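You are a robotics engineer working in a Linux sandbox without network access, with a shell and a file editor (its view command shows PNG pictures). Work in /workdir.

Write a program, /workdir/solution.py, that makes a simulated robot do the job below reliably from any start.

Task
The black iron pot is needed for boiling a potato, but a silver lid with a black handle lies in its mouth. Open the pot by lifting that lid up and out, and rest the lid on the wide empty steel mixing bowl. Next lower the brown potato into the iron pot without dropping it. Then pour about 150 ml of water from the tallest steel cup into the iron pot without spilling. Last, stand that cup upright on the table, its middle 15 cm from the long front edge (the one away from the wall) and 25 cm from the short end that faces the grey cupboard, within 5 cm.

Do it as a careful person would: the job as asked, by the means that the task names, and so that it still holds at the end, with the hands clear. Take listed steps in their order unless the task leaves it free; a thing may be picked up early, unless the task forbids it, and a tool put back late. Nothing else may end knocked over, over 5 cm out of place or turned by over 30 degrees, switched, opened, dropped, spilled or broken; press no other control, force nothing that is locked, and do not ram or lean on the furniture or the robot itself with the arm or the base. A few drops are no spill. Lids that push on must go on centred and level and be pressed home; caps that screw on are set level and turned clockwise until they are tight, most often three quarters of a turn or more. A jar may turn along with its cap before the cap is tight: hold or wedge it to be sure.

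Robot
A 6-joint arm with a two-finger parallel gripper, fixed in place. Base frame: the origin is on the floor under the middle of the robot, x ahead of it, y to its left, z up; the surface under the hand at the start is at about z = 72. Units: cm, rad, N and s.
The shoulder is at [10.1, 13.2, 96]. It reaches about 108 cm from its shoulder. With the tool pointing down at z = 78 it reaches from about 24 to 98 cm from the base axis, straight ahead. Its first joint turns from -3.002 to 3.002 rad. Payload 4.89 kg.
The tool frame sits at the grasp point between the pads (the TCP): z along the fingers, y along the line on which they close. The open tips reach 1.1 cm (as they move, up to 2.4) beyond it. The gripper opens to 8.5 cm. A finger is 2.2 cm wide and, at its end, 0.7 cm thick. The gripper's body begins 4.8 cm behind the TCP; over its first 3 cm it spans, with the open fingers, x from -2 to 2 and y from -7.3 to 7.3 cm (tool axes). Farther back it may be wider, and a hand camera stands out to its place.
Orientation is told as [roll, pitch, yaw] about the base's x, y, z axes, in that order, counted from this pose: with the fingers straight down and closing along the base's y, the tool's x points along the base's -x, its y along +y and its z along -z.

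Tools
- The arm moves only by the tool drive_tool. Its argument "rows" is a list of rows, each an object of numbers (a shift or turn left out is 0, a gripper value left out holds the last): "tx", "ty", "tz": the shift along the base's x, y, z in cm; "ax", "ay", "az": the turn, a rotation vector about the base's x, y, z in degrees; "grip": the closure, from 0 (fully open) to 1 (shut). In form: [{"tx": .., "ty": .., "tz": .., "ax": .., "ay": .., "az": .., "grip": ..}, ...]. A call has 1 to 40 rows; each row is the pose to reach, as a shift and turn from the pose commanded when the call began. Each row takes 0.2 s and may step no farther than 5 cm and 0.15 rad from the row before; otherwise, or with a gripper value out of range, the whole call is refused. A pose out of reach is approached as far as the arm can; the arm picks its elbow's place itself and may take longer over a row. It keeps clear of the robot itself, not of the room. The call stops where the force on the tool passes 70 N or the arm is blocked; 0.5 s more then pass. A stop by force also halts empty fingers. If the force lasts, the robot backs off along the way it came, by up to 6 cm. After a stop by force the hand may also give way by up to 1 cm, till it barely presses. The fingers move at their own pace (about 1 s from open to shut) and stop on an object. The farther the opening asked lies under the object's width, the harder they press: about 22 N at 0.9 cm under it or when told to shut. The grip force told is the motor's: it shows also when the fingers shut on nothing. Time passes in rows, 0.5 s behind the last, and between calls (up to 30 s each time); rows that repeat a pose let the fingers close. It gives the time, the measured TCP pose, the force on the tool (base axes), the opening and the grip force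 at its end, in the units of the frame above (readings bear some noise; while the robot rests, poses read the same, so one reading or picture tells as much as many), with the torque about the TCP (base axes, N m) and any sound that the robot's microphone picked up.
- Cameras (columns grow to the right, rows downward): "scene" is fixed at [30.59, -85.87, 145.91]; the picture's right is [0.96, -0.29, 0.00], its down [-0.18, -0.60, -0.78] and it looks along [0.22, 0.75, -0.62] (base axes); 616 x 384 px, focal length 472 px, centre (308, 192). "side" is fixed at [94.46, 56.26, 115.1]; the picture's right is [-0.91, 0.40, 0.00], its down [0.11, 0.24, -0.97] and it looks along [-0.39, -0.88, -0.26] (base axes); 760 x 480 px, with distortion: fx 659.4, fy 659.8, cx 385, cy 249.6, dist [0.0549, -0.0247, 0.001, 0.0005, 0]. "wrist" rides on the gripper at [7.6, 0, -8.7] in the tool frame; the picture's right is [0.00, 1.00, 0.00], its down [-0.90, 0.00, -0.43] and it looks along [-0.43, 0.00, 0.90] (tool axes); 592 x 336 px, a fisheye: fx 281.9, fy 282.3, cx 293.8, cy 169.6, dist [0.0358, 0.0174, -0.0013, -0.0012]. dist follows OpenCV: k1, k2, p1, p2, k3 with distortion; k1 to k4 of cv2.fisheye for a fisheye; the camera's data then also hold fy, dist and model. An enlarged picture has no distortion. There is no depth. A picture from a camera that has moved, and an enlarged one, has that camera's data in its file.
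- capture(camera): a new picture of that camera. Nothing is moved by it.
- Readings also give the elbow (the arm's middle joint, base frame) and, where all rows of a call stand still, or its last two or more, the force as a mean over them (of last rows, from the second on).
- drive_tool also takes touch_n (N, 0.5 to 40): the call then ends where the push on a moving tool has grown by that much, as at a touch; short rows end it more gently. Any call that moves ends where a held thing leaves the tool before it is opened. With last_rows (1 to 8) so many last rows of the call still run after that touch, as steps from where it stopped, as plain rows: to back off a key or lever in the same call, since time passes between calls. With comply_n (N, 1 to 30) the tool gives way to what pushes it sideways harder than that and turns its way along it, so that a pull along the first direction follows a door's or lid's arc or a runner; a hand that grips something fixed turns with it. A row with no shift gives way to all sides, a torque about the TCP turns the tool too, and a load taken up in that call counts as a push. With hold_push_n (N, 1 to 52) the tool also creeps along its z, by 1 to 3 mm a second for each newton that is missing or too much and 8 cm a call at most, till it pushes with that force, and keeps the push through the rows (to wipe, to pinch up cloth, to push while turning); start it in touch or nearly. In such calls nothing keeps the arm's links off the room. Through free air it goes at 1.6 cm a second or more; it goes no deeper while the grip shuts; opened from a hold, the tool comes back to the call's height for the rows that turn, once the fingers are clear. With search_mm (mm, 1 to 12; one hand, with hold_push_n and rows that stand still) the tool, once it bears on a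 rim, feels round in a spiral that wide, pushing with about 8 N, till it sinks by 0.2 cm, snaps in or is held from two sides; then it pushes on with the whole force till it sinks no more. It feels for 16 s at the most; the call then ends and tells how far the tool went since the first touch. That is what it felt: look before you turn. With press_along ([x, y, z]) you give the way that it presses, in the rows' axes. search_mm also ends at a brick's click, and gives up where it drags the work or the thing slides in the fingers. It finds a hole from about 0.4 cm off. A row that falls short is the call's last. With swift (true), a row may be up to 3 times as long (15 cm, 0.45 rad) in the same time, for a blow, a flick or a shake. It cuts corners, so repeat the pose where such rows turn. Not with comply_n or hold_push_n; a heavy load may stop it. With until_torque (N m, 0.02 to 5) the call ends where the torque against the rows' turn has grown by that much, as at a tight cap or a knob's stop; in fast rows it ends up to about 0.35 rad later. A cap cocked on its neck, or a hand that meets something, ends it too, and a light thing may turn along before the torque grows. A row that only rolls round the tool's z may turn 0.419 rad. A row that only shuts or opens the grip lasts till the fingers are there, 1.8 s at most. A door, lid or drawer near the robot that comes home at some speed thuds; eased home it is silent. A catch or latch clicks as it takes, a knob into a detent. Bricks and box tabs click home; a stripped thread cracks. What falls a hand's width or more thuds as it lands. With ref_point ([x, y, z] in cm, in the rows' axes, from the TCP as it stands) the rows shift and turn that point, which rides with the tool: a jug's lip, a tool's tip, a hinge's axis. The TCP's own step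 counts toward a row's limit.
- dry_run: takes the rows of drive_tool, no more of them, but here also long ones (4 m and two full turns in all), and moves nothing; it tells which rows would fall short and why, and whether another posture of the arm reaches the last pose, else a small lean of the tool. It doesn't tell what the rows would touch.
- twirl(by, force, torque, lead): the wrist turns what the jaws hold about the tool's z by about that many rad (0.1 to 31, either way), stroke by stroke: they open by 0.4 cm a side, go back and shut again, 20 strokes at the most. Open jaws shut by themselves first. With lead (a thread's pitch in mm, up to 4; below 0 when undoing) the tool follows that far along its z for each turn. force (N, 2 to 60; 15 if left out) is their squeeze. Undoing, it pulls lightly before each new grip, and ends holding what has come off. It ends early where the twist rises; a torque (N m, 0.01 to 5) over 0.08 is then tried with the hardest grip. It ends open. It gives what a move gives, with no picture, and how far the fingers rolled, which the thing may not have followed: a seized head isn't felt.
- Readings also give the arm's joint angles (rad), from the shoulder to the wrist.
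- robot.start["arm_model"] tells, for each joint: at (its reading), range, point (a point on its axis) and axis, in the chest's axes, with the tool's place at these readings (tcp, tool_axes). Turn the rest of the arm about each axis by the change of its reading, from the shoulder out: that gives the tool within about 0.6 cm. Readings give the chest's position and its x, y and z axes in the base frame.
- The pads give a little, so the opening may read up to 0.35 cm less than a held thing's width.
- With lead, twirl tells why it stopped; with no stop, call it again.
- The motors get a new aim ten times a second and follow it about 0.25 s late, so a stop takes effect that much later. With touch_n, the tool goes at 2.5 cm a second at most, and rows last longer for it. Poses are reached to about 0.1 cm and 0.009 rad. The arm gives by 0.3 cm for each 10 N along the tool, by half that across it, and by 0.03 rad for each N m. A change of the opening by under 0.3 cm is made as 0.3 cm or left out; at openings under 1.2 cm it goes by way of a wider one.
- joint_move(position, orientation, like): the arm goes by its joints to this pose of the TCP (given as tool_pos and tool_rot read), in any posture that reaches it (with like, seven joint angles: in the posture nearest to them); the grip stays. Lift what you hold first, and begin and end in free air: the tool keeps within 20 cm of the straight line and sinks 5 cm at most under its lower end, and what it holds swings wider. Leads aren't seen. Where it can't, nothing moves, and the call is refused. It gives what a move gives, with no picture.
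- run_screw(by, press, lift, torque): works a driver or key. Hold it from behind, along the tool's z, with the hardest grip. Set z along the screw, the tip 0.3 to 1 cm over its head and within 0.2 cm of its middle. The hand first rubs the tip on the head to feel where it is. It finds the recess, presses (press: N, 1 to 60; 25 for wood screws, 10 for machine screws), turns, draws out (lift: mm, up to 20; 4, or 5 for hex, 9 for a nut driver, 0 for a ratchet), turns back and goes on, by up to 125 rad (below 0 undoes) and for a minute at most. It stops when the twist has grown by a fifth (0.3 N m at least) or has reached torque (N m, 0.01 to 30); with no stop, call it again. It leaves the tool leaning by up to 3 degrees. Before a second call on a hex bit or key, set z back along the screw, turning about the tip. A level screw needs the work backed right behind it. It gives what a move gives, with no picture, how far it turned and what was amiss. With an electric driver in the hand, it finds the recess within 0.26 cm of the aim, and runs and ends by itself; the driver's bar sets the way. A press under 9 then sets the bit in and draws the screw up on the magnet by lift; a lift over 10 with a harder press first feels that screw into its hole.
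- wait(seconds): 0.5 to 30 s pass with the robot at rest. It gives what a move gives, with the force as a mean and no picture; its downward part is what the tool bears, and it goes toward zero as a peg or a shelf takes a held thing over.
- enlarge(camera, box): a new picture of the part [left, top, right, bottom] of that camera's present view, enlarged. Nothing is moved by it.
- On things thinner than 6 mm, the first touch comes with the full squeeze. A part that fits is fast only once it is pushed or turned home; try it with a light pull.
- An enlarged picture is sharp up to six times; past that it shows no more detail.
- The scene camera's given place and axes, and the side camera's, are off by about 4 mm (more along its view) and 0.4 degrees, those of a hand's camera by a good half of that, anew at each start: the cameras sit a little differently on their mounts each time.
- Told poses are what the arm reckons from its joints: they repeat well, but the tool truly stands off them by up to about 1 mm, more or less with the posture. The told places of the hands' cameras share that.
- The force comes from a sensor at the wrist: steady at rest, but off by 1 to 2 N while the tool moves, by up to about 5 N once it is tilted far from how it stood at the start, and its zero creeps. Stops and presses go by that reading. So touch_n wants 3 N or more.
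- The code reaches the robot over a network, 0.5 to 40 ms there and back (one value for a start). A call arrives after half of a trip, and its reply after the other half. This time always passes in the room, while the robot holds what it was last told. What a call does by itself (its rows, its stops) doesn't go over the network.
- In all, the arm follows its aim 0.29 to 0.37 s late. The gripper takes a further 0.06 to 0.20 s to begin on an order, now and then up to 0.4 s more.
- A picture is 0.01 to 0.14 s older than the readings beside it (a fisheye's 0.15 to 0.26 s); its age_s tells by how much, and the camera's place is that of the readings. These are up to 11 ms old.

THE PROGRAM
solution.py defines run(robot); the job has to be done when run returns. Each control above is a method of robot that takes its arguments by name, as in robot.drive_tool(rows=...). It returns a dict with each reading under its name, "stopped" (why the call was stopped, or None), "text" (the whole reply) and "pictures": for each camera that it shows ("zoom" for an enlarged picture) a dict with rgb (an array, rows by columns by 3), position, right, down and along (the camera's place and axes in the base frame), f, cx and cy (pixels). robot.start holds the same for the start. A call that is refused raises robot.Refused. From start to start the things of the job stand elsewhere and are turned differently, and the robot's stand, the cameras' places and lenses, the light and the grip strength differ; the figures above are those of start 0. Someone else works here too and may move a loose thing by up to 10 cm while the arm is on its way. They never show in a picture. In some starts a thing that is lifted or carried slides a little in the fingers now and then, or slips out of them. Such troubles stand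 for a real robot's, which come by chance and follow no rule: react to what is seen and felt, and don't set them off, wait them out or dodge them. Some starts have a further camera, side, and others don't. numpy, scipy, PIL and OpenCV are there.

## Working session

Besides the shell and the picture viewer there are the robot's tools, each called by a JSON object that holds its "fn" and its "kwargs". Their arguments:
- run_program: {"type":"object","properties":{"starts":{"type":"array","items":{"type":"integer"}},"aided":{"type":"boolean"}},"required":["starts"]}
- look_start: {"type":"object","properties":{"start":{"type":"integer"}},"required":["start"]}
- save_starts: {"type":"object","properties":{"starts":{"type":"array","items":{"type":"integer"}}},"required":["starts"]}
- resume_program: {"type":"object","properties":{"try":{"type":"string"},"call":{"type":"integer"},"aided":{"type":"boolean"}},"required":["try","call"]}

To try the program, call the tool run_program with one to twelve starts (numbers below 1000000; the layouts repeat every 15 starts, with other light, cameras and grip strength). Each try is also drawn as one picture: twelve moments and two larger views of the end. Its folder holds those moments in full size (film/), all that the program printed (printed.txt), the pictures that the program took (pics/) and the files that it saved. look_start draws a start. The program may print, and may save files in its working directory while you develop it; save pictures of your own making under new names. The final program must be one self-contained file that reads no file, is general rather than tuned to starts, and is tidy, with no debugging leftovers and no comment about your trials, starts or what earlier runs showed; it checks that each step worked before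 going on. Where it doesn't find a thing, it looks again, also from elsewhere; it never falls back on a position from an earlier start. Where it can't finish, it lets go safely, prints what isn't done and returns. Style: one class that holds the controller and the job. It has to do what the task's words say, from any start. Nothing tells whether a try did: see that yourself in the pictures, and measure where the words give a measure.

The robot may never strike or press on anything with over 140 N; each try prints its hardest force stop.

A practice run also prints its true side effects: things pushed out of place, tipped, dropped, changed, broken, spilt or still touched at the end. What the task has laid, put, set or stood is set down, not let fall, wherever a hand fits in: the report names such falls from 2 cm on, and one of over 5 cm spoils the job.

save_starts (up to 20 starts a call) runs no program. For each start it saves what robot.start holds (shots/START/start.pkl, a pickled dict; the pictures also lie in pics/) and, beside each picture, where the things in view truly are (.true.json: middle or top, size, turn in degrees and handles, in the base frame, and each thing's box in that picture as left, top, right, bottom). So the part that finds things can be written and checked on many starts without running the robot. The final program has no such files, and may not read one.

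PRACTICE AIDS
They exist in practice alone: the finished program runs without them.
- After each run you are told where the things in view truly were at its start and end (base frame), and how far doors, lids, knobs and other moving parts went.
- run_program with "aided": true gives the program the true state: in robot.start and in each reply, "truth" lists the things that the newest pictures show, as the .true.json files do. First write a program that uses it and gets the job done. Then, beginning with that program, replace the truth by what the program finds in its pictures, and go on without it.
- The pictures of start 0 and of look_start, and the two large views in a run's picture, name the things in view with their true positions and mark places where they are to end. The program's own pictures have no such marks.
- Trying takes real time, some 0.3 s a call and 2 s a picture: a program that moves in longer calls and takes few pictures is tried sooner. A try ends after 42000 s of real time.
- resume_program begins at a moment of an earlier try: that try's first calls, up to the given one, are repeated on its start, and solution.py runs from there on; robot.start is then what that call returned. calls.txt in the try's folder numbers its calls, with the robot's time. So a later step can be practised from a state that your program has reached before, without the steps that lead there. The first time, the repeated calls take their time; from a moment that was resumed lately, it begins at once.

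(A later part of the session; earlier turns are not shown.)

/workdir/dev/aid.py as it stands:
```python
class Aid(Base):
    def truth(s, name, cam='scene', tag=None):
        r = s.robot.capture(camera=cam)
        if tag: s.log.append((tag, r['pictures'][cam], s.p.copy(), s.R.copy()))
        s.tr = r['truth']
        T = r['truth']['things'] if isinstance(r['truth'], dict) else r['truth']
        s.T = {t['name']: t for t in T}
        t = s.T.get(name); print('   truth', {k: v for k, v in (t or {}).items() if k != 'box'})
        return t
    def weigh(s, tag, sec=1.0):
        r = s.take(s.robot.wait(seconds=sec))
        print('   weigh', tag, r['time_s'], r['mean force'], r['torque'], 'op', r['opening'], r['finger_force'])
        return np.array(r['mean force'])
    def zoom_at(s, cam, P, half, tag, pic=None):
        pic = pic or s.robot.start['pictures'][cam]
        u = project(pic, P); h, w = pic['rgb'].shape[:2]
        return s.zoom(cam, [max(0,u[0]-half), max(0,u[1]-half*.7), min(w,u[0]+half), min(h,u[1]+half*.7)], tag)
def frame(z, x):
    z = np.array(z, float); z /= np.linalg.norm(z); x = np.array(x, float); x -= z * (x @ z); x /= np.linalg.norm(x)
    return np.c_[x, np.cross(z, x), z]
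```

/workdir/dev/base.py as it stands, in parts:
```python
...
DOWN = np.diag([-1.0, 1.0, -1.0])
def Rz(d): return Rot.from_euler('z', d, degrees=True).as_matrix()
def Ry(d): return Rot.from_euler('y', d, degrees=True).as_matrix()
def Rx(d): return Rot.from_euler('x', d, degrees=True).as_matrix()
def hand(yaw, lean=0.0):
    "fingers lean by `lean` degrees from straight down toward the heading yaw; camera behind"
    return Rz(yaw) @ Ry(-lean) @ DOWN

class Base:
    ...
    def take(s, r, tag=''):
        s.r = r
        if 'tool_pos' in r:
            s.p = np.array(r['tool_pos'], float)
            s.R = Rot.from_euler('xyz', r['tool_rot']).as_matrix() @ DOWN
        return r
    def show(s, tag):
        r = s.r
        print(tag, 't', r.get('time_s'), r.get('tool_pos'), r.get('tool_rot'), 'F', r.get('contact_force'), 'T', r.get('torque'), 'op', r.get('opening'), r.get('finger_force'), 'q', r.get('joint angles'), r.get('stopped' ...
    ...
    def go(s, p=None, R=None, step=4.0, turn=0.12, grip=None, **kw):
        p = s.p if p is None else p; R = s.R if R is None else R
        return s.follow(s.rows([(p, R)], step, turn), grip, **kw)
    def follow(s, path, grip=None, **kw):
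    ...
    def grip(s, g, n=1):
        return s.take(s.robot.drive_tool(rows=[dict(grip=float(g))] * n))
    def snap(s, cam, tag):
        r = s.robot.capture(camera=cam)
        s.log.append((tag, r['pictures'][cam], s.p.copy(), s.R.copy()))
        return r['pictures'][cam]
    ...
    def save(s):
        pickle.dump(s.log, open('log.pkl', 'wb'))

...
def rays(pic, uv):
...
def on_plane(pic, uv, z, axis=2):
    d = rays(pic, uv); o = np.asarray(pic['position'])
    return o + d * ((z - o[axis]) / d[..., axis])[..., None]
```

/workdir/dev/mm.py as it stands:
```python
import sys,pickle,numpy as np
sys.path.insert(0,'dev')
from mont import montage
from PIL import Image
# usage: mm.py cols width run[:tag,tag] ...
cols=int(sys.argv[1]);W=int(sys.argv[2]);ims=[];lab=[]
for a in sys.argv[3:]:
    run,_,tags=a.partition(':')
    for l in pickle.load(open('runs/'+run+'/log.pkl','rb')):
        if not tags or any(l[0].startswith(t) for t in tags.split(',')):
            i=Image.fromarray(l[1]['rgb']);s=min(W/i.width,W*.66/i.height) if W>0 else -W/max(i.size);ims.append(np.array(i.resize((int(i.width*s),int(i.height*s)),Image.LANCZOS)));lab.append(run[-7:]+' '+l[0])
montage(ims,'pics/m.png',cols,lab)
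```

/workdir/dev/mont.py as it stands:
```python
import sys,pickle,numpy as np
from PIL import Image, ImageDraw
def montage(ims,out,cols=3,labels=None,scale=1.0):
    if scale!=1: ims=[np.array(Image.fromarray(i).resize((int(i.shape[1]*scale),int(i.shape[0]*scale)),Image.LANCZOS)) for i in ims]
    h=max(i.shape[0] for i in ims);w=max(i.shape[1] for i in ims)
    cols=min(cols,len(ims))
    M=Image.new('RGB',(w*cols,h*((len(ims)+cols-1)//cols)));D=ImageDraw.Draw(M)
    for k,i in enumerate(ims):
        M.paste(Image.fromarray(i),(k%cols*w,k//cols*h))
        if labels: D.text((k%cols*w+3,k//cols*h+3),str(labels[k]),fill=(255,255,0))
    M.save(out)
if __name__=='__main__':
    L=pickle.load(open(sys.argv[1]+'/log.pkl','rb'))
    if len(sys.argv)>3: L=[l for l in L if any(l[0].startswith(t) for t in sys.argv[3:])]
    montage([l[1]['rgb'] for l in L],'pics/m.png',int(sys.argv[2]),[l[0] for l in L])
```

View /workdir/pics/m.png

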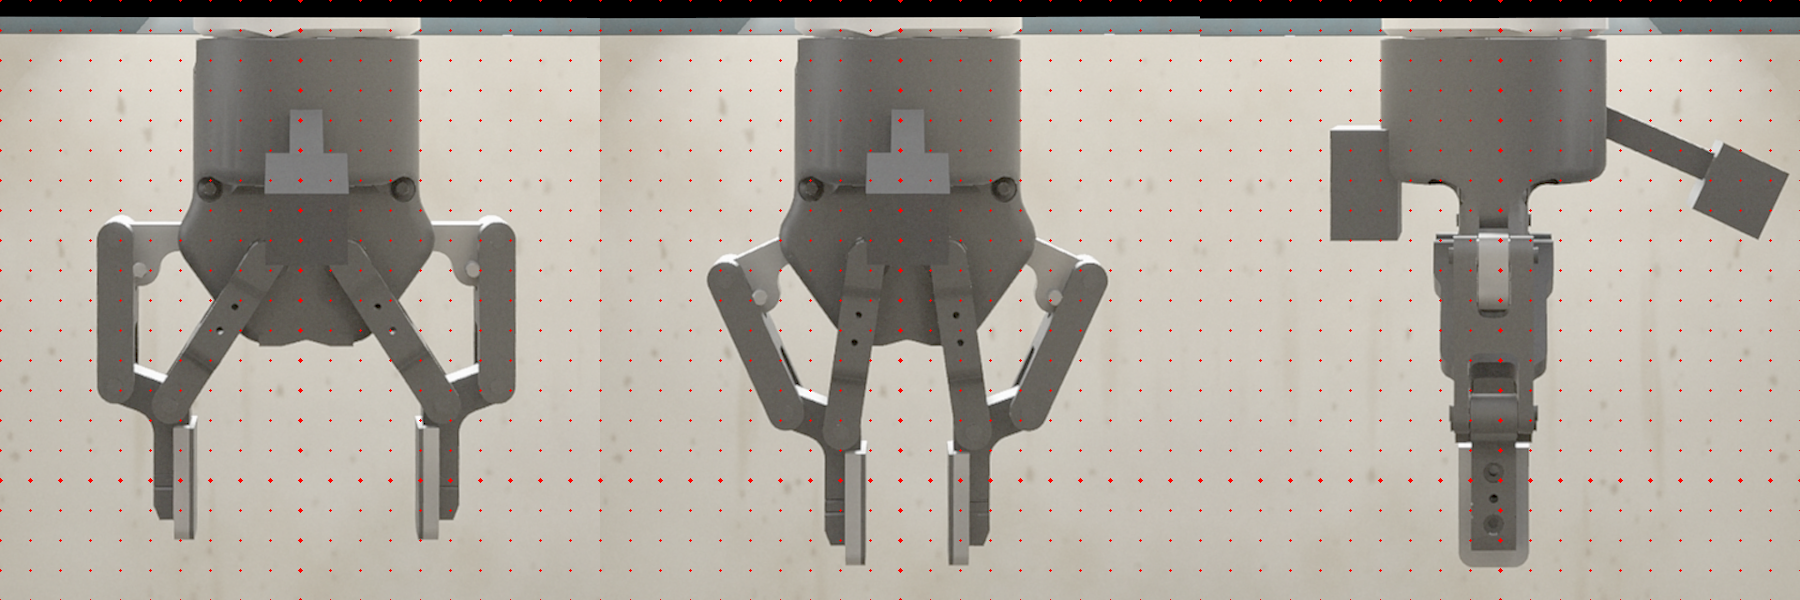

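```bash
cd /workdir; cat > dev/meas3.py <<'E'
exec(open('dev/base.py').read())
S={s:pickle.load(open(f'shots/{s}/start.pkl','rb'))['pictures'] for s in range(15)}
def tri(obs):
    A=np.zeros((3,3));b=np.zeros(3)
    for pic,uv in obs:
        d=rays(pic,uv);M=np.eye(3)-np.outer(d,d);A+=M;b+=M@pic['position']
    return np.linalg.solve(A,b).round(1)
print('cupboard top near-front corner',tri([(S[0]['side'],[260,192]),(S[3]['scene'],[238,76]),(S[4]['scene'],[196,5])]))
print('cupboard top near-wall corner',tri([(S[1]['side'],[38,182]),(S[3]['scene'],[60,93])]))
print('stand corner -y',tri([(S[0]['scene'],[139,271]),(S[1]['scene'],[118,275]),(S[4]['scene'],[484,164])]))
print('stand corner +y',on_plane(S[0]['scene'],[131,172],80))
print('stand',on_plane(S[7]['scene'],[[372,123],[502,172],[410,62]],80))
print('pole',on_plane(S[7]['scene'],[[423,80]],80))
print('table',on_plane(S[3]['scene'],[[380,158],[135,198]],72))
E
python3 dev/meas3.py
cat >> dev/base.py <<'E'

class Arm:
    LIVE = [0, 1, 3, 4, 5, 6]
    def __init__(s, start):
        m = start['arm_model']; o = np.array(start['chest position']); A = np.array(start['chest axes']).T
        s.at = np.array(m['at'])[s.LIVE]; s.range = np.array(m['range'])[s.LIVE]
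        s.point = np.array(m['point'])[s.LIVE] @ A.T + o; s.axis = np.array(m['axis'])[s.LIVE] @ A.T
        s.axis /= np.linalg.norm(s.axis, axis=1)[:, None]
        s.tcp = A @ m['tcp'] + o; s.R = Rot.from_matrix(A @ np.array(m['tool_axes']).T).as_matrix()
    def fk(s, q):
        R, t = np.eye(3), np.zeros(3); P, A = [], []
        for k, M in enumerate(Rot.from_rotvec(s.axis * (q - s.at)[:, None]).as_matrix()):
            P.append(R @ s.point[k] + t); A.append(R @ s.axis[k])
            t = t + R @ (s.point[k] - M @ s.point[k]); R = R @ M
        return R @ s.tcp + t, R @ s.R, np.array(P), np.array(A)
    def ik(s, p, R, q):
        q = np.array(q, float)
        for _ in range(60):
            p1, R1, P, A = s.fk(q)
            e = np.r_[(p - p1) / 30, Rot.from_matrix(R @ R1.T).as_rotvec()]
            if np.abs(e).max() < 1e-3: return q
            J = np.r_[np.cross(A, p1 - P).T / 30, A.T]
            dq = np.linalg.solve(J.T @ J + 1e-4 * np.eye(6), J.T @ e)
            q += dq * min(1, 0.4 / np.abs(dq).max())
        return None
    def seven(s, q): return [float(v) for v in np.insert(q, 2, 0.0)]
def rpy(R): return [float(v) for v in Rot.from_matrix(R @ DOWN).as_euler('xyz')]
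def side(heading, elev): return Rz(heading) @ Ry(-(90 - elev)) @ Rz(180) @ DOWN
E
cat > dev/t1.py <<'E'
exec(open('dev/base.py').read())
st=pickle.load(open('shots/0/start.pkl','rb'));A=Arm(st)
np.set_printoptions(precision=2,suppress=True,linewidth=150)
print(A.fk(np.array([-0.75, 0.639, 1.766, 3.039, 1.07, -0.586]))[:2])
seed=np.array([-.6,.5,1.6,0,-1.57,0])
for h in (-60,-40,-20,0,20):
    q=A.ik(np.array([85.4,-31,78.8]),side(h,25),seed);print(h,q,A.fk(q)[2][3:].round(0).tolist())
print('pour')
for h in (-40,-20,0,20):
  for beta in (0,30,45,60,-30,-45,-60):
    q=seed;out=[]
    for th in (0,25,50,75):
        T=Rz(h+beta)@Ry(th)@Rz(-h-beta);d=Rz(h+beta)@[1,0,0]
        lip=np.array([65.8,-6.5,92-th*9/75])-2*d
        c=lip-T@(4.3*d+[0,0,4.7]);R=T@side(h,25)
        q=A.ik(c-0.7*R[:,2],R,q);out.append(q)
    print(h,beta,out[0],out[-1])
print('goal')
for g in ([38.3,-35.5],[33.3,-30.5]):
  for h in (20,0,-20,-40,-60,-80,-100,-120):
    q=A.ik(np.array([*g,78.8]),side(h,25),seed);print(h,q,A.fk(q)[2][3:].round(0).tolist())
E
python3 dev/t1.py
```

```text
cupboard top near-front corner [  56.4 -105.6   85.4]
cupboard top near-wall corner [112.3 -99.4  88.3]
stand corner -y [ 18.4 -19.7  82.1]
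stand corner +y [16.38471239 12.76939033 80.        ]
stand [[ 18.25732808 -21.3466099   80.        ]
 [ 16.92026226  12.01075514  80.        ]
 [ -8.82257576 -22.53338123  80.        ]]
pole [[ -3.60046999 -16.40203207  80.        ]]
table [[ 21.30877197 -59.56893292  72.        ]
 [ 92.14536746 -60.05266525  72.        ]]
(array([ 75.96, -30.99,  89.88]), array([[-0.71, -0.  ,  0.71],
       [-0.  ,  1.  , -0.  ],
       [-0.71, -0.01, -0.71]]))
-60 [-0.37  1.11  0.91 -0.09 -2.18  0.33] [[75.0, -26.0, 98.0], [79.0, -14.0, 98.0], [79.0, -20.0, 85.0]]
-40 [-0.47  0.97  1.19  0.14 -1.78  0.1 ] [[67.0, -30.0, 98.0], [72.0, -19.0, 98.0], [76.0, -23.0, 85.0]]
-20 [-0.59  0.94  1.25  0.18 -1.35 -0.1 ] [[61.0, -36.0, 98.0], [68.0, -26.0, 98.0], [73.0, -27.0, 85.0]]
0 [-0.7   1.01  1.13  0.02 -0.95 -0.34] [[59.0, -44.0, 98.0], [67.0, -34.0, 98.0], [73.0, -31.0, 85.0]]
20 [-0.77  1.22  0.73 -0.44 -0.62 -0.72] [[61.0, -53.0, 96.0], [70.0, -44.0, 96.0], [73.0, -35.0, 85.0]]
pour
-40 0 [-0.04  0.38  2.02  0.3  -2.16  0.32] [-0.31  0.79  1.22 -1.29 -1.51  0.38]
-40 30 [-0.12  0.34  2.09  0.35 -2.09  0.27] [-0.14  0.88  1.17 -1.34 -2.03  0.27]
-40 45 [-0.17  0.33  2.1   0.36 -2.05  0.24] [-0.07  0.88  1.26 -1.19 -2.31  0.19]
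-40 60 [-0.21  0.32  2.1   0.37 -2.01  0.22] [-0.03  0.84  1.4  -0.86 -2.56 -0.01]
-40 -30 [ 0.01  0.45  1.92  0.24 -2.2   0.35] [-0.44  0.6   1.55 -0.79 -1.09  0.65]
-40 -45 [ 0.02  0.48  1.87  0.22 -2.21  0.35] [-0.45  0.49  1.75 -0.37 -1.    0.91]
-40 -60 [ 0.02  0.51  1.82  0.2  -2.21  0.35] [-0.4   0.41  1.95  0.12 -1.09  1.19]
-20 0 [-0.32  0.23  2.23  0.46 -1.6   0.01] [-0.33  0.78  1.25 -1.29 -1.57  0.02]
-20 30 [-0.42  0.22  2.25  0.46 -1.5  -0.03] [-0.17  0.77  1.31 -1.1  -2.09 -0.15]
-20 45 [-0.46  0.23  2.23  0.45 -1.47 -0.05] [-0.12  0.72  1.46 -0.79 -2.31 -0.34]
-20 60 [-0.49  0.25  2.2   0.44 -1.44 -0.06] [-0.11  0.61  1.67 -0.26 -2.42 -0.69]
-20 -30 [-0.22  0.27  2.17  0.43 -1.69  0.06] [-0.5   0.68  1.49 -1.01 -1.05  0.18]
-20 -45 [-0.18  0.3   2.13  0.42 -1.72  0.07] [-0.55  0.6   1.67 -0.67 -0.84  0.38]
-20 -60 [-0.16  0.34  2.08  0.4  -1.74  0.08] [-0.56  0.49  1.88 -0.15 -0.74  0.73]
0 0 [-0.64  0.23  2.25  0.38 -0.99 -0.31] [-0.35  0.78  1.25 -1.28 -1.63 -0.35]
0 30 [-0.71  0.27  2.2   0.35 -0.94 -0.35] [-0.22  0.67  1.44 -0.86 -2.06 -0.61]
0 45 [-0.72  0.29  2.16  0.33 -0.93 -0.36] [-0.21  0.56  1.64 -0.43 -2.16 -0.87]
0 60 [-0.72  0.32  2.12  0.32 -0.93 -0.35] [-0.25  0.45  1.88  0.08 -2.09 -1.16]
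0 -30 [-0.54  0.23  2.25  0.41 -1.09 -0.25] [-0.53  0.76  1.39 -1.23 -1.1  -0.25]
0 -45 [-0.48  0.24  2.23  0.41 -1.14 -0.22] [-0.61  0.73  1.54 -1.04 -0.83 -0.17]
0 -60 [-0.43  0.26  2.19  0.41 -1.18 -0.19] [-0.66  0.68  1.71 -0.69 -0.58  0.03]
20 0 [-0.84  0.42  2.05  0.   -0.57 -0.81] [-0.37  0.79  1.23 -1.26 -1.69 -0.71]
20 30 [-0.85  0.48  1.96 -0.05 -0.57 -0.83] [-0.3   0.58  1.53 -0.66 -1.94 -1.06]
20 45 [-0.84  0.5   1.91 -0.06 -0.57 -0.81] [-0.33  0.46  1.75 -0.23 -1.88 -1.3 ]
20 60 [-0.82  0.52  1.86 -0.06 -0.59 -0.78] [-0.42  0.38  1.97  0.2  -1.66 -1.48]
20 -30 [-0.78  0.38  2.11  0.08 -0.61 -0.73] [-0.53  0.85  1.26 -1.42 -1.21 -0.61]
20 -45 [-0.73  0.36  2.12  0.12 -0.64 -0.67] [-0.62  0.85  1.39 -1.36 -0.94 -0.61]
20 -60 [-0.68  0.36  2.11  0.16 -0.68 -0.62] [-0.69  0.86  1.54 -1.22 -0.66 -0.62]
goal
20 [-1.61  1.    1.76 -1.06 -0.58 -2.34] [[5.0, -50.0, 83.0], [17.0, -51.0, 83.0], [26.0, -40.0, 85.0]]
0 [-1.66  0.84  1.97 -0.51 -0.44 -1.77] [[3.0, -44.0, 87.0], [16.0, -45.0, 87.0], [25.0, -36.0, 85.0]]
-20 [-1.63  0.58  2.24  0.23 -0.52 -0.96] [[4.0, -36.0, 94.0], [17.0, -37.0, 94.0], [26.0, -31.0, 85.0]]
-40 [-1.48  0.41  2.44  0.7  -0.88 -0.39] [[9.0, -28.0, 97.0], [22.0, -27.0, 97.0], [28.0, -27.0, 85.0]]
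-60 [-1.18  0.38  2.45  0.82 -1.45 -0.06] [[17.0, -25.0, 98.0], [29.0, -20.0, 98.0], [32.0, -24.0, 85.0]]
-80 [-0.89  0.45  2.3   0.7  -2.03  0.23] [[28.0, -26.0, 98.0], [37.0, -18.0, 98.0], [36.0, -23.0, 85.0]]
-100 [-0.72  0.61  2.04  0.34 -2.46  0.61] [[39.0, -28.0, 96.0], [47.0, -18.0, 96.0], [41.0, -23.0, 85.0]]
-120 [-0.66  0.85  1.7  -0.32 -2.69  1.26] [[49.0, -32.0, 92.0], [57.0, -22.0, 92.0], [45.0, -24.0, 85.0]]
20 [-1.75  0.97  1.97 -1.03 -0.67 -2.52] [[-1.0, -42.0, 82.0], [11.0, -45.0, 82.0], [21.0, -35.0, 85.0]]
0 [-1.84  0.88  2.16 -0.62 -0.51 -2.16] [[-3.0, -35.0, 84.0], [9.0, -39.0, 84.0], [20.0, -31.0, 85.0]]
-20 [-1.88  0.68  2.38  0.01 -0.44 -1.48] [[-2.0, -29.0, 90.0], [10.0, -32.0, 90.0], [21.0, -26.0, 85.0]]
-40 [-1.76  0.4   2.63  0.69 -0.66 -0.65] [[3.0, -21.0, 96.0], [15.0, -23.0, 96.0], [23.0, -22.0, 85.0]]
-60 [-1.35  0.3   2.67  0.94 -1.3  -0.13] [[11.0, -19.0, 98.0], [23.0, -16.0, 98.0], [27.0, -19.0, 85.0]]
-80 [-0.93  0.37  2.5   0.82 -1.99  0.21] [[22.0, -20.0, 98.0], [32.0, -13.0, 98.0], [31.0, -18.0, 85.0]]
-100 [-0.71  0.53  2.23  0.44 -2.47  0.62] [[34.0, -23.0, 96.0], [42.0, -13.0, 96.0], [36.0, -18.0, 85.0]]
-120 [-0.63  0.78  1.9  -0.23 -2.69  1.31] [[45.0, -27.0, 91.0], [52.0, -17.0, 91.0], [40.0, -19.0, 85.0]]
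```

```bash
cd /workdir; cat > dev/ex5.py <<'E'
def run(robot):
    b = Aid(robot); A = Arm(robot.start)
    lid = b.truth('small cooker lid'); T0 = dict(b.T); bowl = T0['steel mixing bowl']; pot = np.array(T0['black iron pot']['centre'])
    t = np.radians(25); a = np.array([0, -np.cos(t), np.sin(t)]); n = np.array([0, np.sin(t), np.cos(t)])
    c = np.array(lid['centre']) - 5.35 * a - 2.2 * n
    g = c + 12.7 * a + 1.3 * n
    gm = np.radians(24)
    R = frame(-np.cos(gm) * a - np.sin(gm) * n, n)
    tcp = g - R[:, 2] * 1.0
    b.go([62, -18, 104], hand(-90))
    b.go(tcp + 7 * n, R, grip=0.4)
    b.go(tcp, R, step=1.5, touch_n=5); b.show('at')
    b.grip(1.0); b.show('closed')
    b.go(tcp + [0, 0, 13], R, step=1.5); b.show('lift')
    Q = Rz(-15) @ Rx(26); R2 = Q @ R; off = Q @ (c - tcp)
    b.go(tcp + [0, 0, 10], R2, turn=0.06)
    tgt = np.array([bowl['centre'][0], bowl['centre'][1], 78.2]) - off
    b.go(tgt + [0, 0, 10], R2, step=2.5); b.go(tgt + [0, 0, 2], R2, step=2)
    b.go(tgt + [0, 0, -0.5], R2, step=0.4, touch_n=4); b.show('down')
    b.grip(0.4); b.go(b.p + [0, 0, 12], step=2); b.show('back')
    po = T0['potato']; pc = np.array(po['centre']); yaw = (po['yaw'] + 120) % 180 - 120
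    b.go([pc[0], pc[1], 95], hand(yaw), grip=0); b.snap('wrist', 'potato')
    b.go([pc[0], pc[1], 80], hand(yaw)); b.snap('wrist', 'potato'); b.weigh('empty')
    b.go([pc[0], pc[1], 74.6], hand(yaw), step=1.5, touch_n=6); b.show('at potato')
    b.grip(1.0); b.show('closed')
    b.go([pc[0], pc[1], 80], hand(yaw), step=1.5); b.weigh('potato'); b.truth('potato')
    b.go([pc[0], pc[1], 92], hand(yaw))
    b.go([pot[0], pot[1], 92], hand(-90)); b.snap('wrist', 'overpot')
    b.go([pot[0], pot[1], 78], hand(-90), step=2.5)
    b.go([pot[0], pot[1], 74], hand(-90), step=0.4, touch_n=4); b.show('potato down'); b.truth('potato', 'wrist', 'down')
    b.grip(0.05); b.go([pot[0], pot[1], 98], hand(-90)); b.truth('potato', 'wrist', 'after')
    cup = np.array(T0['steel water cup']['centre'])
    b.go([50, -25, 108], hand(-20, 20), grip=0); b.show('before flip')
    R = side(-22, 25); z = R[:, 2]
    cross = np.array([cup[0], cup[1], 78.5]); tcp = cross - 0.7 * z
    p = np.array([70, -22, 104.]); q = A.ik(p, R, [-.6, .5, 1.6, 0, -1.57, 0]); print(q)
    r = b.take(robot.joint_move(position=p.tolist(), orientation=rpy(R), like=A.seven(q))); print(r['text'])
    back = side(-22, 40)[:, 2]
    b.go(tcp - 8 * back + [0, 0, 8], R); b.snap('wrist', 'cup_high')
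    b.go(tcp - 8 * back, R); b.snap('wrist', 'cup_pre'); b.weigh('pre')
    b.go(tcp, R, step=0.6, touch_n=4); b.show('at cup'); print(tcp); b.snap('wrist', 'cup_at'); b.weigh('at')
    b.grip(1.0); b.show('closed'); b.weigh('closed'); b.truth('steel water cup')
    b.zoom_at('scene', cross, 50, 'cupgrasp'); b.zoom_at('side', cross, 80, 'cupgrasp')
    b.go(tcp + [0, 0, 3], R, step=0.6); b.weigh('lifted'); b.truth('steel water cup', 'wrist', 'cup_held')
    b.go(tcp + [0, 0, 13], R, step=1.5)
    h, beta = -22, 48; d = Rz(h + beta) @ [1, 0, 0]
    def pose(th):
        T = Rz(h + beta) @ Ry(th) @ Rz(-h - beta)
        lip = np.array([pot[0], pot[1], np.interp(th, [0, 30, 50, 75], [95, 93, 89.5, 86])]) - 1.0 * d
        Rr = T @ R
        return lip - T @ (4.3 * d + [0, 0, 4.7]) - 0.7 * Rr[:, 2], Rr
    b.go(*pose(0), step=1.5); b.weigh('upright', 2); b.truth('steel water cup', 'wrist', 'cup_0')
    b.follow([pose(t) for t in np.arange(2, 41, 2)]); b.weigh('40', 2); b.truth('steel water cup', 'wrist', 'cup_40')
    th = 40
    for t2 in (48, 52, 56, 60, 64, 68):
        b.follow([pose(t) for t in np.arange(th + 1, t2 + .1, 1)]); th = t2; print(b.r['text'].split('chest axes')[1])
        b.snap('wrist', 'cup_%d' % th)
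        b.weigh(th); b.weigh(th); b.weigh(th, 2); b.truth('steel water cup')
        if th in (60, 68): b.zoom_at('side', b.p, 110, 'pour')
    b.follow([pose(t) for t in np.arange(66, 39, -2)]); b.weigh('40', 2)
    b.follow([pose(t) for t in np.arange(38, -1, -2)]); b.weigh('upright', 2); b.truth('steel water cup', 'wrist', 'cup_0')
    Rg = side(-60, 25); goal = np.array([38.3, -35.5, 78.5]) - 0.7 * Rg[:, 2]
    b.go(goal + [0, 0, 13], Rg, step=2.0, turn=0.05); b.go(goal + [0, 0, 2], Rg, step=2.0)
    b.go(goal - [0, 0, 1], Rg, step=0.3, touch_n=4); b.show('set'); print(goal); b.truth('steel water cup')
    b.grip(0); b.go(b.p - 8 * side(-60, 40)[:, 2], step=1.5); b.go(b.p + [0, 0, 12]); b.truth('steel water cup', 'wrist', 'end')
    print(b.tr)
    b.save()
E
cat dev/base.py dev/aid.py dev/ex5.py > solution.py
```

```text
(no output)
```

{"fn": "run_program", "kwargs": {"starts": [0], "aided": true}}

```text
start 0: the program ran to its end; ended at 161 s after 107 calls; force stops 0; side effects: none; picture: runs/006_start0/film.png
truly, at the start (base frame, cm): small cooker lid middle [65.8, -11.1, 80.4], turned -90.0 degrees; steel mixing bowl middle [63.4, -29.7, 75.1], turned -2.0 degrees; potato middle [41.7, -38.3, 74.6], turned 91.0 degrees; black iron pot middle [65.8, -6.5, 76.4], turned -90.0 degrees; steel water cup middle [86.0, -31.0, 77.6], turned -90.0 degrees; cooking table top [58.5, 13.4, 72.0], turned -90.0 degrees; soya chunk middle [61.3, 9.1, 72.9], turned -148.0 degrees; open soya chunk packet middle [63.5, 10.4, 73.4]; soya chunk middle [63.9, 9.6, 72.8], turned 108.0 degrees; soya chunk middle [59.7, 9.9, 72.7], turned -88.0 degrees; soya chunk middle [65.7, 9.8, 72.9], turned 11.0 degrees; soya chunk middle [61.9, 11.8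, 72.8], turned -171.0 degrees; soya chunk middle [63.9, 11.7, 72.7], turned 52.0 degrees; blue jar lid middle [64.8, 26.1, 83.8], turned -90.0 degrees; soya chunk middle [68.8, 10.5, 73.0], turned -77.0 degrees; soya chunk middle [67.1, 11.5, 72.8], turned -47.0 degrees
truly, at the end (base frame, cm): small cooker lid middle [62.0, -34.9, 80.4], turned -105.0 degrees; steel mixing bowl middle [63.4, -29.7, 75.1], turned -2.0 degrees; potato middle [65.8, -6.5, 75.0], turned 90.0 degrees; black iron pot middle [65.8, -6.5, 76.4], turned -90.0 degrees; steel water cup middle [38.3, -35.5, 77.6], turned -129.0 degrees; steel teaspoon middle [62.8, -49.4, 72.2], turned -165.0 degrees; scrubbing brush middle [61.0, -56.0, 73.7], turned -10.0 degrees
truly, parts that move: lighter plunger slides from 0 (shut) to 12 (open) mm: -0 at the start, -0 to -0 on the way, -0 at the end; black gas knob turns from 0 (shut) to 160 (open) degrees: 0 at the start, 0 to 0 on the way, 0 at the end; socket switch turns from -10 (shut) to 10 (open) degrees: 10 at the start, 10 to 10 on the way, 10 at the end
] op 7.56 21.3
   truth {'name': 'steel water cup', 'centre': [58.7, -9.9, 88.9], 'size': [8.6, 8.6, 11.2], 'yaw': -76.0, 'tilt': 64, 'foot_top_z': [81.3, 96.6]}
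: [[1.0, 0.0, -0.0001], [0.0, 1.0, 0.0], [0.0001, 0.0, 1.0]]
   weigh 68 130.7 [-2.16, 0.74, -2.4] [-0.03, -0.2, 0.19] op 7.56 20.9
   weigh 68 132.2 [-2.16, 0.75, -2.32] [-0.04, -0.2, 0.18] op 7.56 21.0
   weigh 68 134.7 [-2.19, 0.74, -2.27] [-0.05, -0.26, 0.23] op 7.56 21.1
   truth {'name': 'steel water cup', 'centre': [58.8, -10.0, 88.8], 'size': [8.6, 8.6, 11.2], 'yaw': -74.0, 'tilt': 68, 'foot_top_z': [81.4, 96.3]}
   weigh 40 140.7 [-1.44, 0.01, -3.43] [-0.06, -0.22, 0.08] op 7.56 20.9
   weigh upright 147.9 [-2.71, -1.5, -3.05] [0.02, -0.33, 0.33] op 7.56 21.1
   truth {'name': 'steel water cup', 'centre': [61.1, -8.8, 89.4], 'size': [8.6, 8.6, 11.2], 'yaw': -90.0, 'tilt': 1, 'foot_top_z': [83.7, 95.2]}
set t 156.3 [37.97, -34.97, 78.82] [0.002, 1.138, 2.094] F [-3.3, 0.0, -1.5] T [-0.08, -0.24, 0.36] op 7.56 21.2 q [-1.182, 0.375, 0.0, 2.473, 0.841, -1.45, -0.056] stopped in row 9: the force on the tool changed by as much as was asked; the commanded pose now lies on the row's line, as far along as the tool got
[ 37.98279227 -34.9505801   78.79583278]
   truth {'name': 'steel water cup', 'centre': [38.3, -35.5, 77.6], 'size': [8.6, 8.6, 11.2], 'yaw': -128.0, 'tilt': 0, 'foot_top_z': [72.0, 83.3]}
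   truth {'name': 'steel water cup', 'centre': [38.3, -35.5, 77.6], 'size': [8.6, 8.6, 11.2], 'yaw': -129.0, 'tilt': 0, 'foot_top_z': [72.0, 83.2]}
[{'name': 'small cooker lid', 'centre': [62.0, -34.9, 80.4], 'size': [28.3, 17.6, 4.4], 'yaw': -105.0, 'tilt': 0, 'foot_top_z': [78.2, 82.6]}, {'name': 'steel mixing bowl', 'centre': [63.4, -29.7, 75.1], 'size': [14.6, 14.6, 6.2], 'yaw': -2.0, 'tilt': 0, 'foot_top_z': [72.0, 78.2]}, {'name': 'potato', 'centre': [65.8, -6.5, 75.0], 'size': [9.1, 6.6, 5.3], 'yaw': 90.0, 'tilt': 0, 'foot_top_z': [72.4, 77.7]}, {'name': 'black iron pot', 'centre': [65.8, -6.5, 76.4], 'size': [26.4, 21.8, 8.8], 'yaw': -90.0, 'tilt': 0, 'foot_top_z': [72.0, 80.8]}, {'name': 'steel water cup', 'centre': [38.3, -35.5, 77.6], 'size': [8.6, 8.6, 11.2], 'yaw': -129.0, 'tilt': 0, 'foot_top_z': [72.0, 83.2]}, {'name': 'steel teaspoon', 'centre': [62.8, -49.4, 72.2], 'size': [14.7, 2.8, 0.7], 'yaw': -165.0, 'tilt': 1, 'foot_top_z': [71.7, 72.8]}, {'name': 'scrubbing brush', 'centre': [61.0, -56.0, 73.7], 'size': [7.0, 4.5, 3.4], 'yaw': -10.0, 'tilt': 0, 'foot_top_z': [72.0, 75.4]}]
```

```bash
cd /workdir; grep -v "^: \[\[" runs/006_start0/printed.txt | sed -e "s/'size.*'yaw'/yaw/" -e "s/'name': //" | cut -c1-190 | head -95; python3 dev/mm.py 4 470 006_start0
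```

```text
   truth {'small cooker lid', 'centre': [65.8, -11.1, 80.4], yaw: -90.0, 'tilt': 25, 'foot_top_z': [72.4, 88.4]}
at t 8.8 [65.76, -18.79, 83.44] [0.003, 0.717, -1.567] F [-0.2, -1.2, 1.3] T [-0.05, -0.07, 0.01] op 5.13 0.0 q [-0.721, 0.684, 0.0, 1.492, 1.655, 1.052, 0.707] None
closed t 10.3 [65.76, -18.79, 83.45] [0.003, 0.717, -1.567] F [0.0, -0.7, 1.3] T [-0.21, -0.09, -0.06] op 2.79 21.1 q [-0.721, 0.684, 0.0, 1.492, 1.655, 1.052, 0.707] None
lift t 12.7 [65.87, -18.77, 96.43] [0.001, 0.714, -1.569] F [0.0, -1.9, -3.0] T [-0.2, -0.06, -0.01] op 2.79 22.2 q [-0.719, 0.545, 0.0, 1.354, 1.381, 1.056, 0.71] None
down t 21.7 [59.88, -42.92, 79.91] [0.007, 1.18, -1.827] F [-0.2, -3.8, -0.4] T [-0.1, 0.0, 0.12] op 2.79 22.2 q [-1.098, 1.14, 0.0, 0.846, 0.923, 0.901, 0.33] stopped in row 7: the force on
back t 24.8 [59.9, -42.88, 91.92] [0.005, 1.166, -1.829] F [-1.1, -3.6, 0.3] T [0.07, -0.14, 0.02] op 5.07 0.1 q [-1.096, 1.007, 0.0, 0.785, 0.747, 0.904, 0.342] None
   weigh empty 30.4 [0.23, -0.06, 0.81] [0.0, 0.03, 0.01] op 8.52 0.0
at potato t 33.3 [41.67, -38.27, 74.56] [-0.004, 0.002, -1.552] F [-0.3, -0.2, 1.3] T [0.04, -0.04, 0.01] op 8.52 0.1 q [-1.079, 0.522, 0.0, 2.1, 2.62, 1.573, 0.473] None
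closed t 35.4 [41.68, -38.27, 74.55] [-0.004, 0.002, -1.552] F [-0.5, 0.1, 1.2] T [0.0, -0.05, 0.0] op 6.51 21.2 q [-1.079, 0.522, 0.0, 2.1, 2.62, 1.573, 0.473] None
   weigh potato 38.3 [-0.38, 0.27, -1.8] [-0.03, -0.02, -0.02] op 6.51 21.8
   truth {'potato', 'centre': [41.7, -38.4, 80.1], yaw: 91.0, 'tilt': 0, 'foot_top_z': [77.4, 82.7]}
potato down t 48.8 [65.78, -6.44, 74.95] [-0.002, 0.0, -1.571] F [-1.0, 0.2, 1.3] T [0.0, -0.14, 0.02] op 6.51 21.5 q [-0.332, 0.628, 0.0, 1.864, 2.491, 1.571, 1.239] stopped in row 11: the 
   truth {'potato', 'centre': [65.8, -6.5, 75.0], yaw: 90.0, 'tilt': 0, 'foot_top_z': [72.4, 77.7]}
   truth {'potato', 'centre': [65.8, -6.5, 75.0], yaw: 90.0, 'tilt': 0, 'foot_top_z': [72.4, 77.7]}
before flip t 54.6 [50.0, -24.94, 108.01] [-0.004, -0.347, -0.34] F [0.6, 0.7, -0.1] T [-0.07, 0.08, -0.05] op 8.52 0.2 q [-0.867, -0.168, 0.0, 2.0, 2.136, 1.401, -0.501] None
[-0.60274757  0.2699884   1.65804621 -0.08843395 -1.37283401 -0.09364153]
time_s: 58.5
tool_pos: [70.04, -21.98, 104.03]
tool_rot: [0.0, 1.134, 2.759]
contact_force: [-2.0, -1.0, -1.3]
torque: [0.0, -0.32, 0.21]
opening: 8.52
finger_force: 0.0
joint angles: [-0.602, 0.271, 0.0, 1.656, -0.089, -1.374, -0.094]
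elbow: [15.8, -5.93, 137.0]
chest position: [-0.0, -0.0, 95.99]
chest axes: [[1.0, 0.0, 0.0], [0.0, 1.0, 0.0], [0.0, 0.0, 1.0]]
   weigh pre 62.7 [-1.78, -1.13, -0.61] [0.01, -0.23, 0.22] op 8.52 0.0
at cup t 66.6 [85.4, -30.76, 78.85] [0.002, 1.134, 2.757] F [-2.2, -0.8, -1.1] T [-0.02, -0.3, 0.21] op 8.52 0.1 q [-0.578, 0.939, 0.0, 1.257, 0.182, -1.398, -0.082] None
[ 85.41178024 -30.76234379  78.79583278]
   weigh at 68.1 [-2.19, -1.0, -1.27] [-0.04, -0.35, 0.25] op 8.52 0.1
closed t 70.0 [85.35, -30.75, 78.79] [0.002, 1.134, 2.763] F [-1.9, -2.3, -1.1] T [-0.01, -0.24, 0.32] op 7.56 21.3 q [-0.579, 0.939, 0.0, 1.258, 0.183, -1.391, -0.086] None
   weigh closed 71.5 [-2.66, -1.3, -1.01] [0.06, -0.36, 0.24] op 7.56 21.9
   truth {'steel water cup', 'centre': [86.0, -31.0, 77.6], yaw: -90.0, 'tilt': 0, 'foot_top_z': [72.0, 83.3]}
   weigh lifted 74.9 [-2.1, -1.34, -5.3] [-0.03, -0.37, 0.2] op 7.56 21.8
   truth {'steel water cup', 'centre': [86.1, -31.0, 80.7], yaw: -90.0, 'tilt': 0, 'foot_top_z': [75.0, 86.3]}
   weigh upright 84.7 [-1.66, -1.68, -4.36] [0.04, -0.28, 0.29] op 7.56 21.2
   truth {'steel water cup', 'centre': [61.2, -8.8, 89.4], yaw: -90.0, 'tilt': 0, 'foot_top_z': [83.7, 95.0]}
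   weigh 40 91.9 [-1.25, 0.14, -3.84] [-0.01, -0.18, 0.09] op 7.56 21.4
   truth {'steel water cup', 'centre': [58.6, -9.9, 89.8], yaw: -85.0, 'tilt': 40, 'foot_top_z': [81.8, 97.8]}
   weigh 48 95.7 [-1.71, 0.3, -3.6] [0.0, -0.22, 0.12] op 7.56 21.5
   weigh 48 97.2 [-1.72, 0.33, -3.56] [0.02, -0.21, 0.1] op 7.56 21.5
   weigh 48 99.7 [-1.74, 0.31, -3.56] [0.01, -0.23, 0.13] op 7.56 21.6
   truth {'steel water cup', 'centre': [58.7, -10.0, 89.3], yaw: -82.0, 'tilt': 48, 'foot_top_z': [81.2, 97.3]}
   weigh 52 102.7 [-1.96, 0.63, -4.08] [-0.09, -0.26, 0.13] op 7.56 21.3
   weigh 52 104.2 [-1.96, 0.62, -4.13] [-0.07, -0.27, 0.16] op 7.56 22.0
   weigh 52 106.7 [-1.97, 0.62, -4.07] [-0.1, -0.29, 0.14] op 7.56 21.7
   truth {'steel water cup', 'centre': [58.5, -10.1, 89.1], yaw: -81.0, 'tilt': 52, 'foot_top_z': [81.1, 97.1]}
   weigh 56 109.7 [-2.6, 0.75, -3.36] [-0.05, -0.32, 0.21] op 7.56 21.7
   weigh 56 111.2 [-2.63, 0.8, -3.28] [-0.04, -0.28, 0.17] op 7.56 21.7
   weigh 56 113.7 [-2.61, 0.8, -3.28] [-0.07, -0.36, 0.23] op 7.56 21.8
   truth {'steel water cup', 'centre': [58.6, -10.0, 89.1], yaw: -79.0, 'tilt': 56, 'foot_top_z': [81.2, 97.1]}
   weigh 60 116.7 [-2.11, 1.06, -3.25] [-0.05, -0.27, 0.17] op 7.56 21.4
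   weigh 60 118.2 [-2.13, 1.06, -3.17] [-0.09, -0.28, 0.17] op 7.56 21.9
   weigh 60 120.7 [-2.09, 1.06, -3.11] [-0.09, -0.23, 0.12] op 7.56 21.6
   truth {'steel water cup', 'centre': [58.6, -10.0, 89.1], yaw: -77.0, 'tilt': 60, 'foot_top_z': [81.3, 96.9]}
   weigh 64 123.7 [-2.62, 0.79, -2.44] [-0.02, -0.29, 0.22] op 7.56 22.0
   weigh 64 125.2 [-2.63, 0.77, -2.36] [-0.01, -0.27, 0.21] op 7.56 21.0
   weigh 64 127.7 [-2.62, 0.79, -2.35] [-0.01, -0.32, 0.26] op 7.56 21.3
   truth {'steel water cup', 'centre': [58.7, -9.9, 88.9], yaw: -76.0, 'tilt': 64, 'foot_top_z': [81.3, 96.6]}
   weigh 68 130.7 [-2.16, 0.74, -2.4] [-0.03, -0.2, 0.19] op 7.56 20.9
   weigh 68 132.2 [-2.16, 0.75, -2.32] [-0.04, -0.2, 0.18] op 7.56 21.0
   weigh 68 134.7 [-2.19, 0.74, -2.27] [-0.05, -0.26, 0.23] op 7.56 21.1
   truth {'steel water cup', 'centre': [58.8, -10.0, 88.8], yaw: -74.0, 'tilt': 68, 'foot_top_z': [81.4, 96.3]}
   weigh 40 140.7 [-1.44, 0.01, -3.43] [-0.06, -0.22, 0.08] op 7.56 20.9
   weigh upright 147.9 [-2.71, -1.5, -3.05] [0.02, -0.33, 0.33] op 7.56 21.1
   truth {'steel water cup', 'centre': [61.1, -8.8, 89.4], yaw: -90.0, 'tilt': 1, 'foot_top_z': [83.7, 95.2]}
set t 156.3 [37.97, -34.97, 78.82] [0.002, 1.138, 2.094] F [-3.3, 0.0, -1.5] T [-0.08, -0.24, 0.36] op 7.56 21.2 q [-1.182, 0.375, 0.0, 2.473, 0.841, -1.45, -0.056] stopped in row 9: the for
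[ 37.98279227 -34.9505801   78.79583278]
   truth {'steel water cup', 'centre': [38.3, -35.5, 77.6], yaw: -128.0, 'tilt': 0, 'foot_top_z': [72.0, 83.3]}
   truth {'steel water cup', 'centre': [38.3, -35.5, 77.6], yaw: -129.0, 'tilt': 0, 'foot_top_z': [72.0, 83.2]}
[{'small cooker lid', 'centre': [62.0, -34.9, 80.4], yaw: -10.0, 'tilt': 0, 'foot_top_z': [72.0, 75.4]}]
```

View /workdir/pics/m.png

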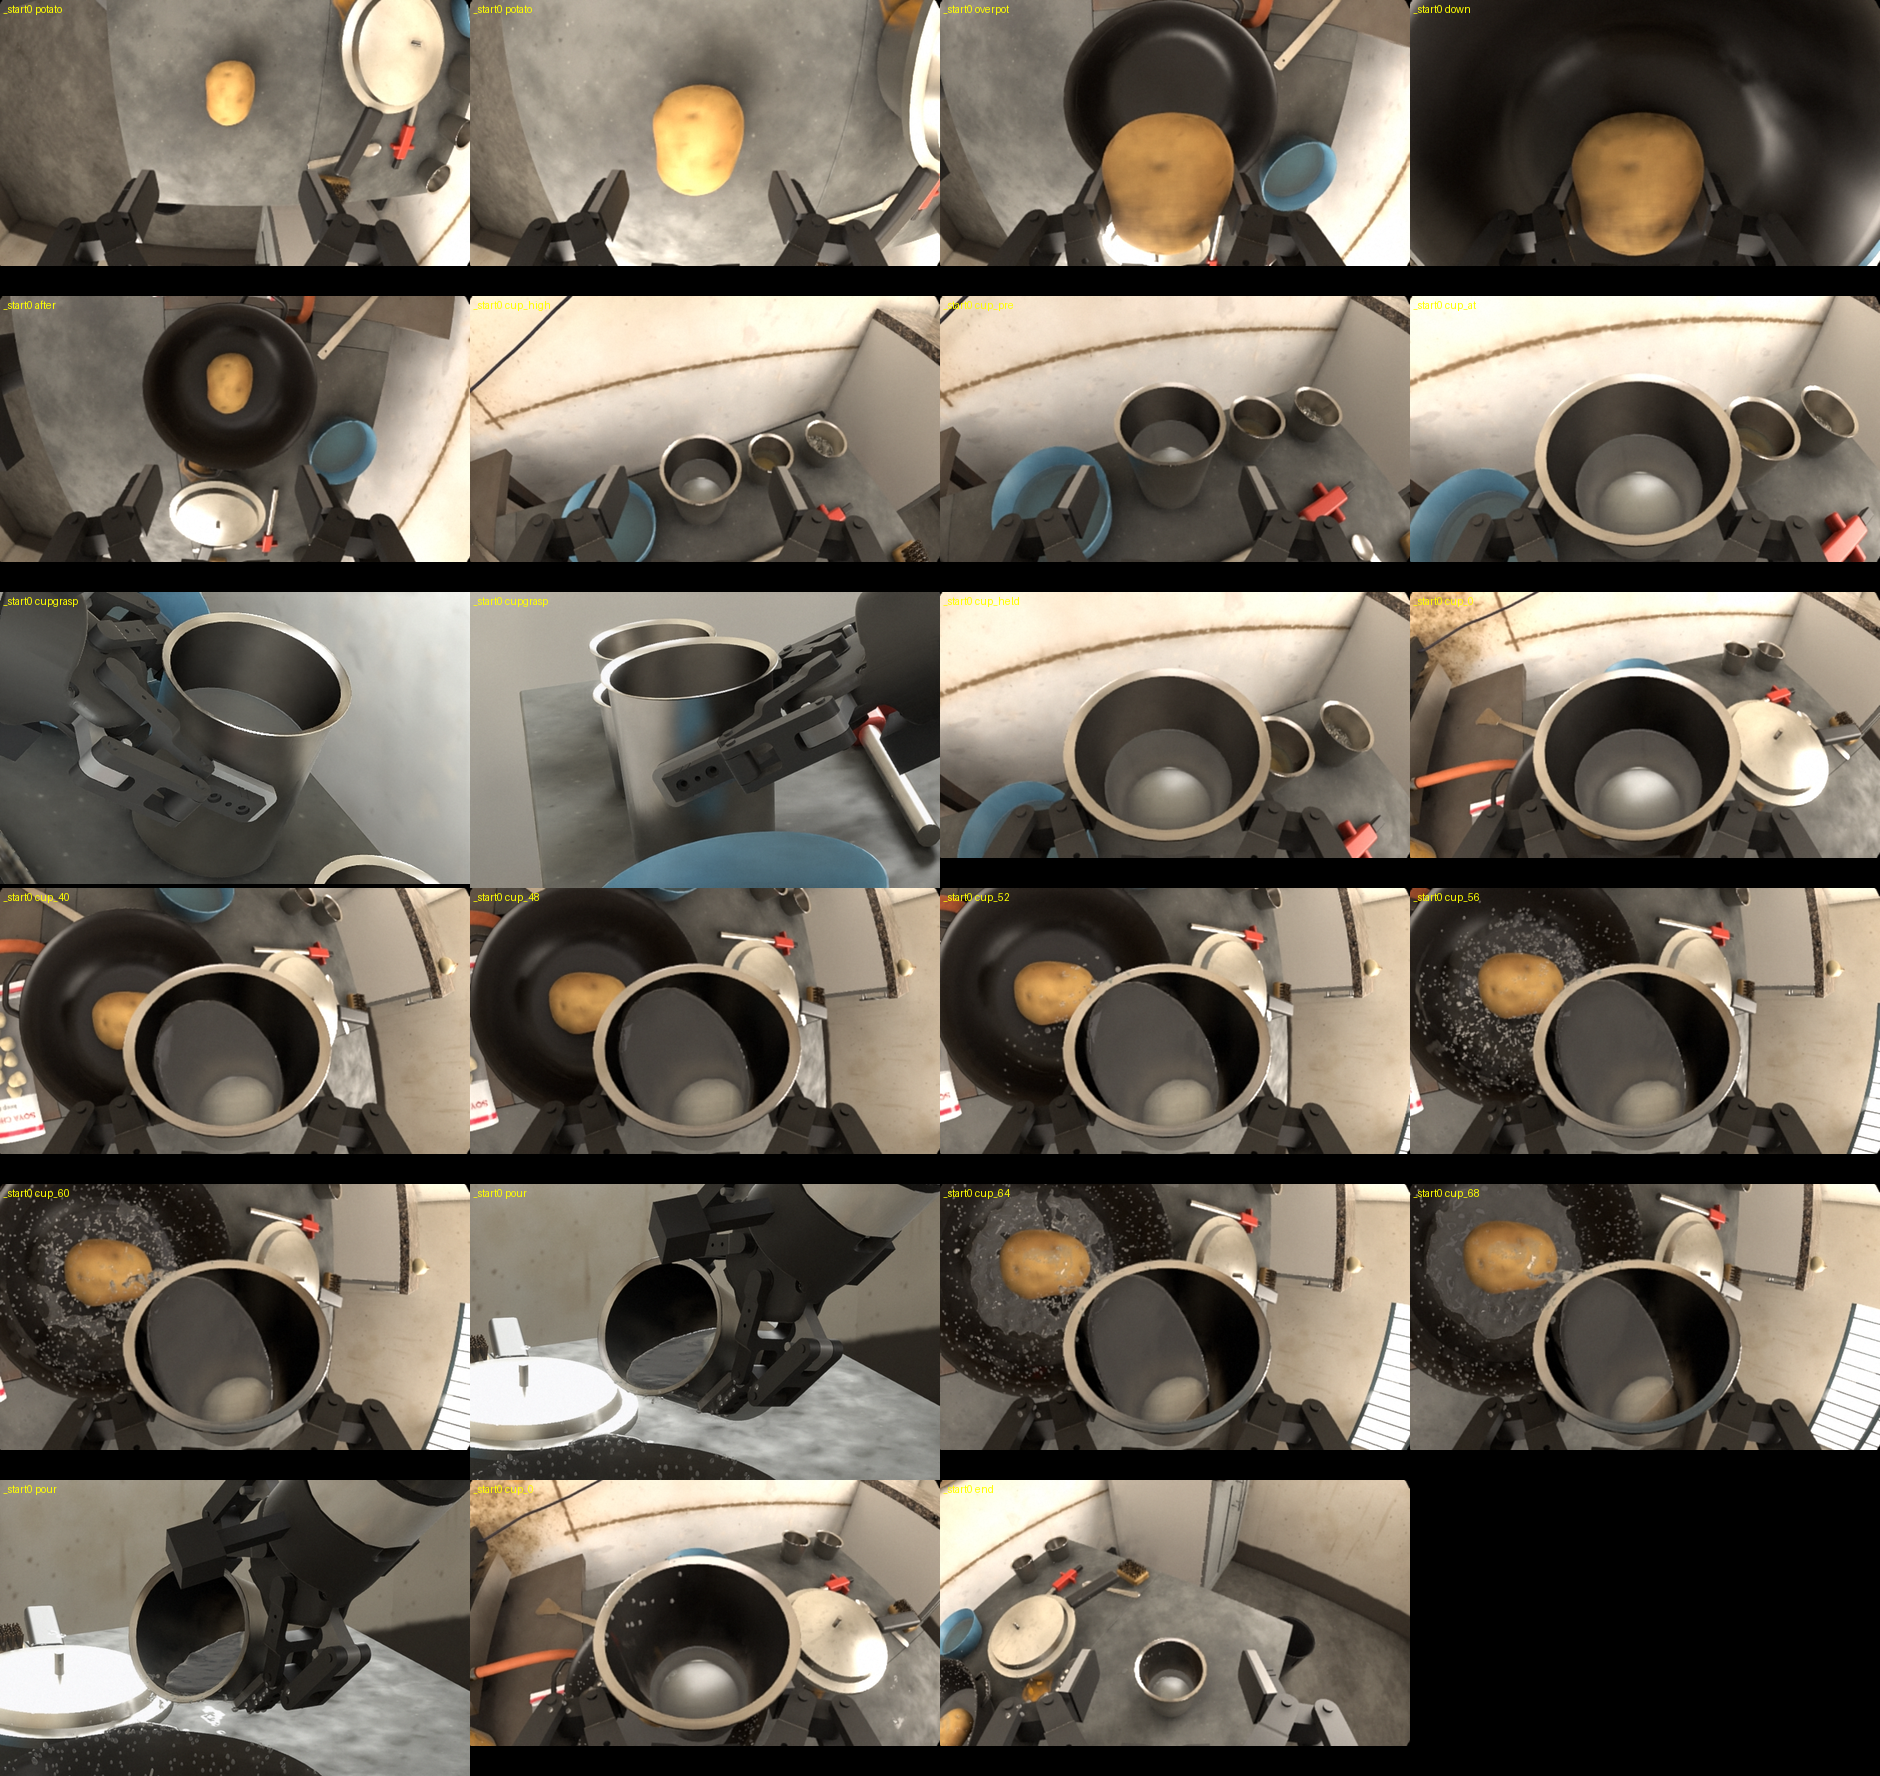

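```bash
cd /workdir; python3 dev/mm.py 2 900 006_start0:pour,cup_0
```

```text
(no output)
```

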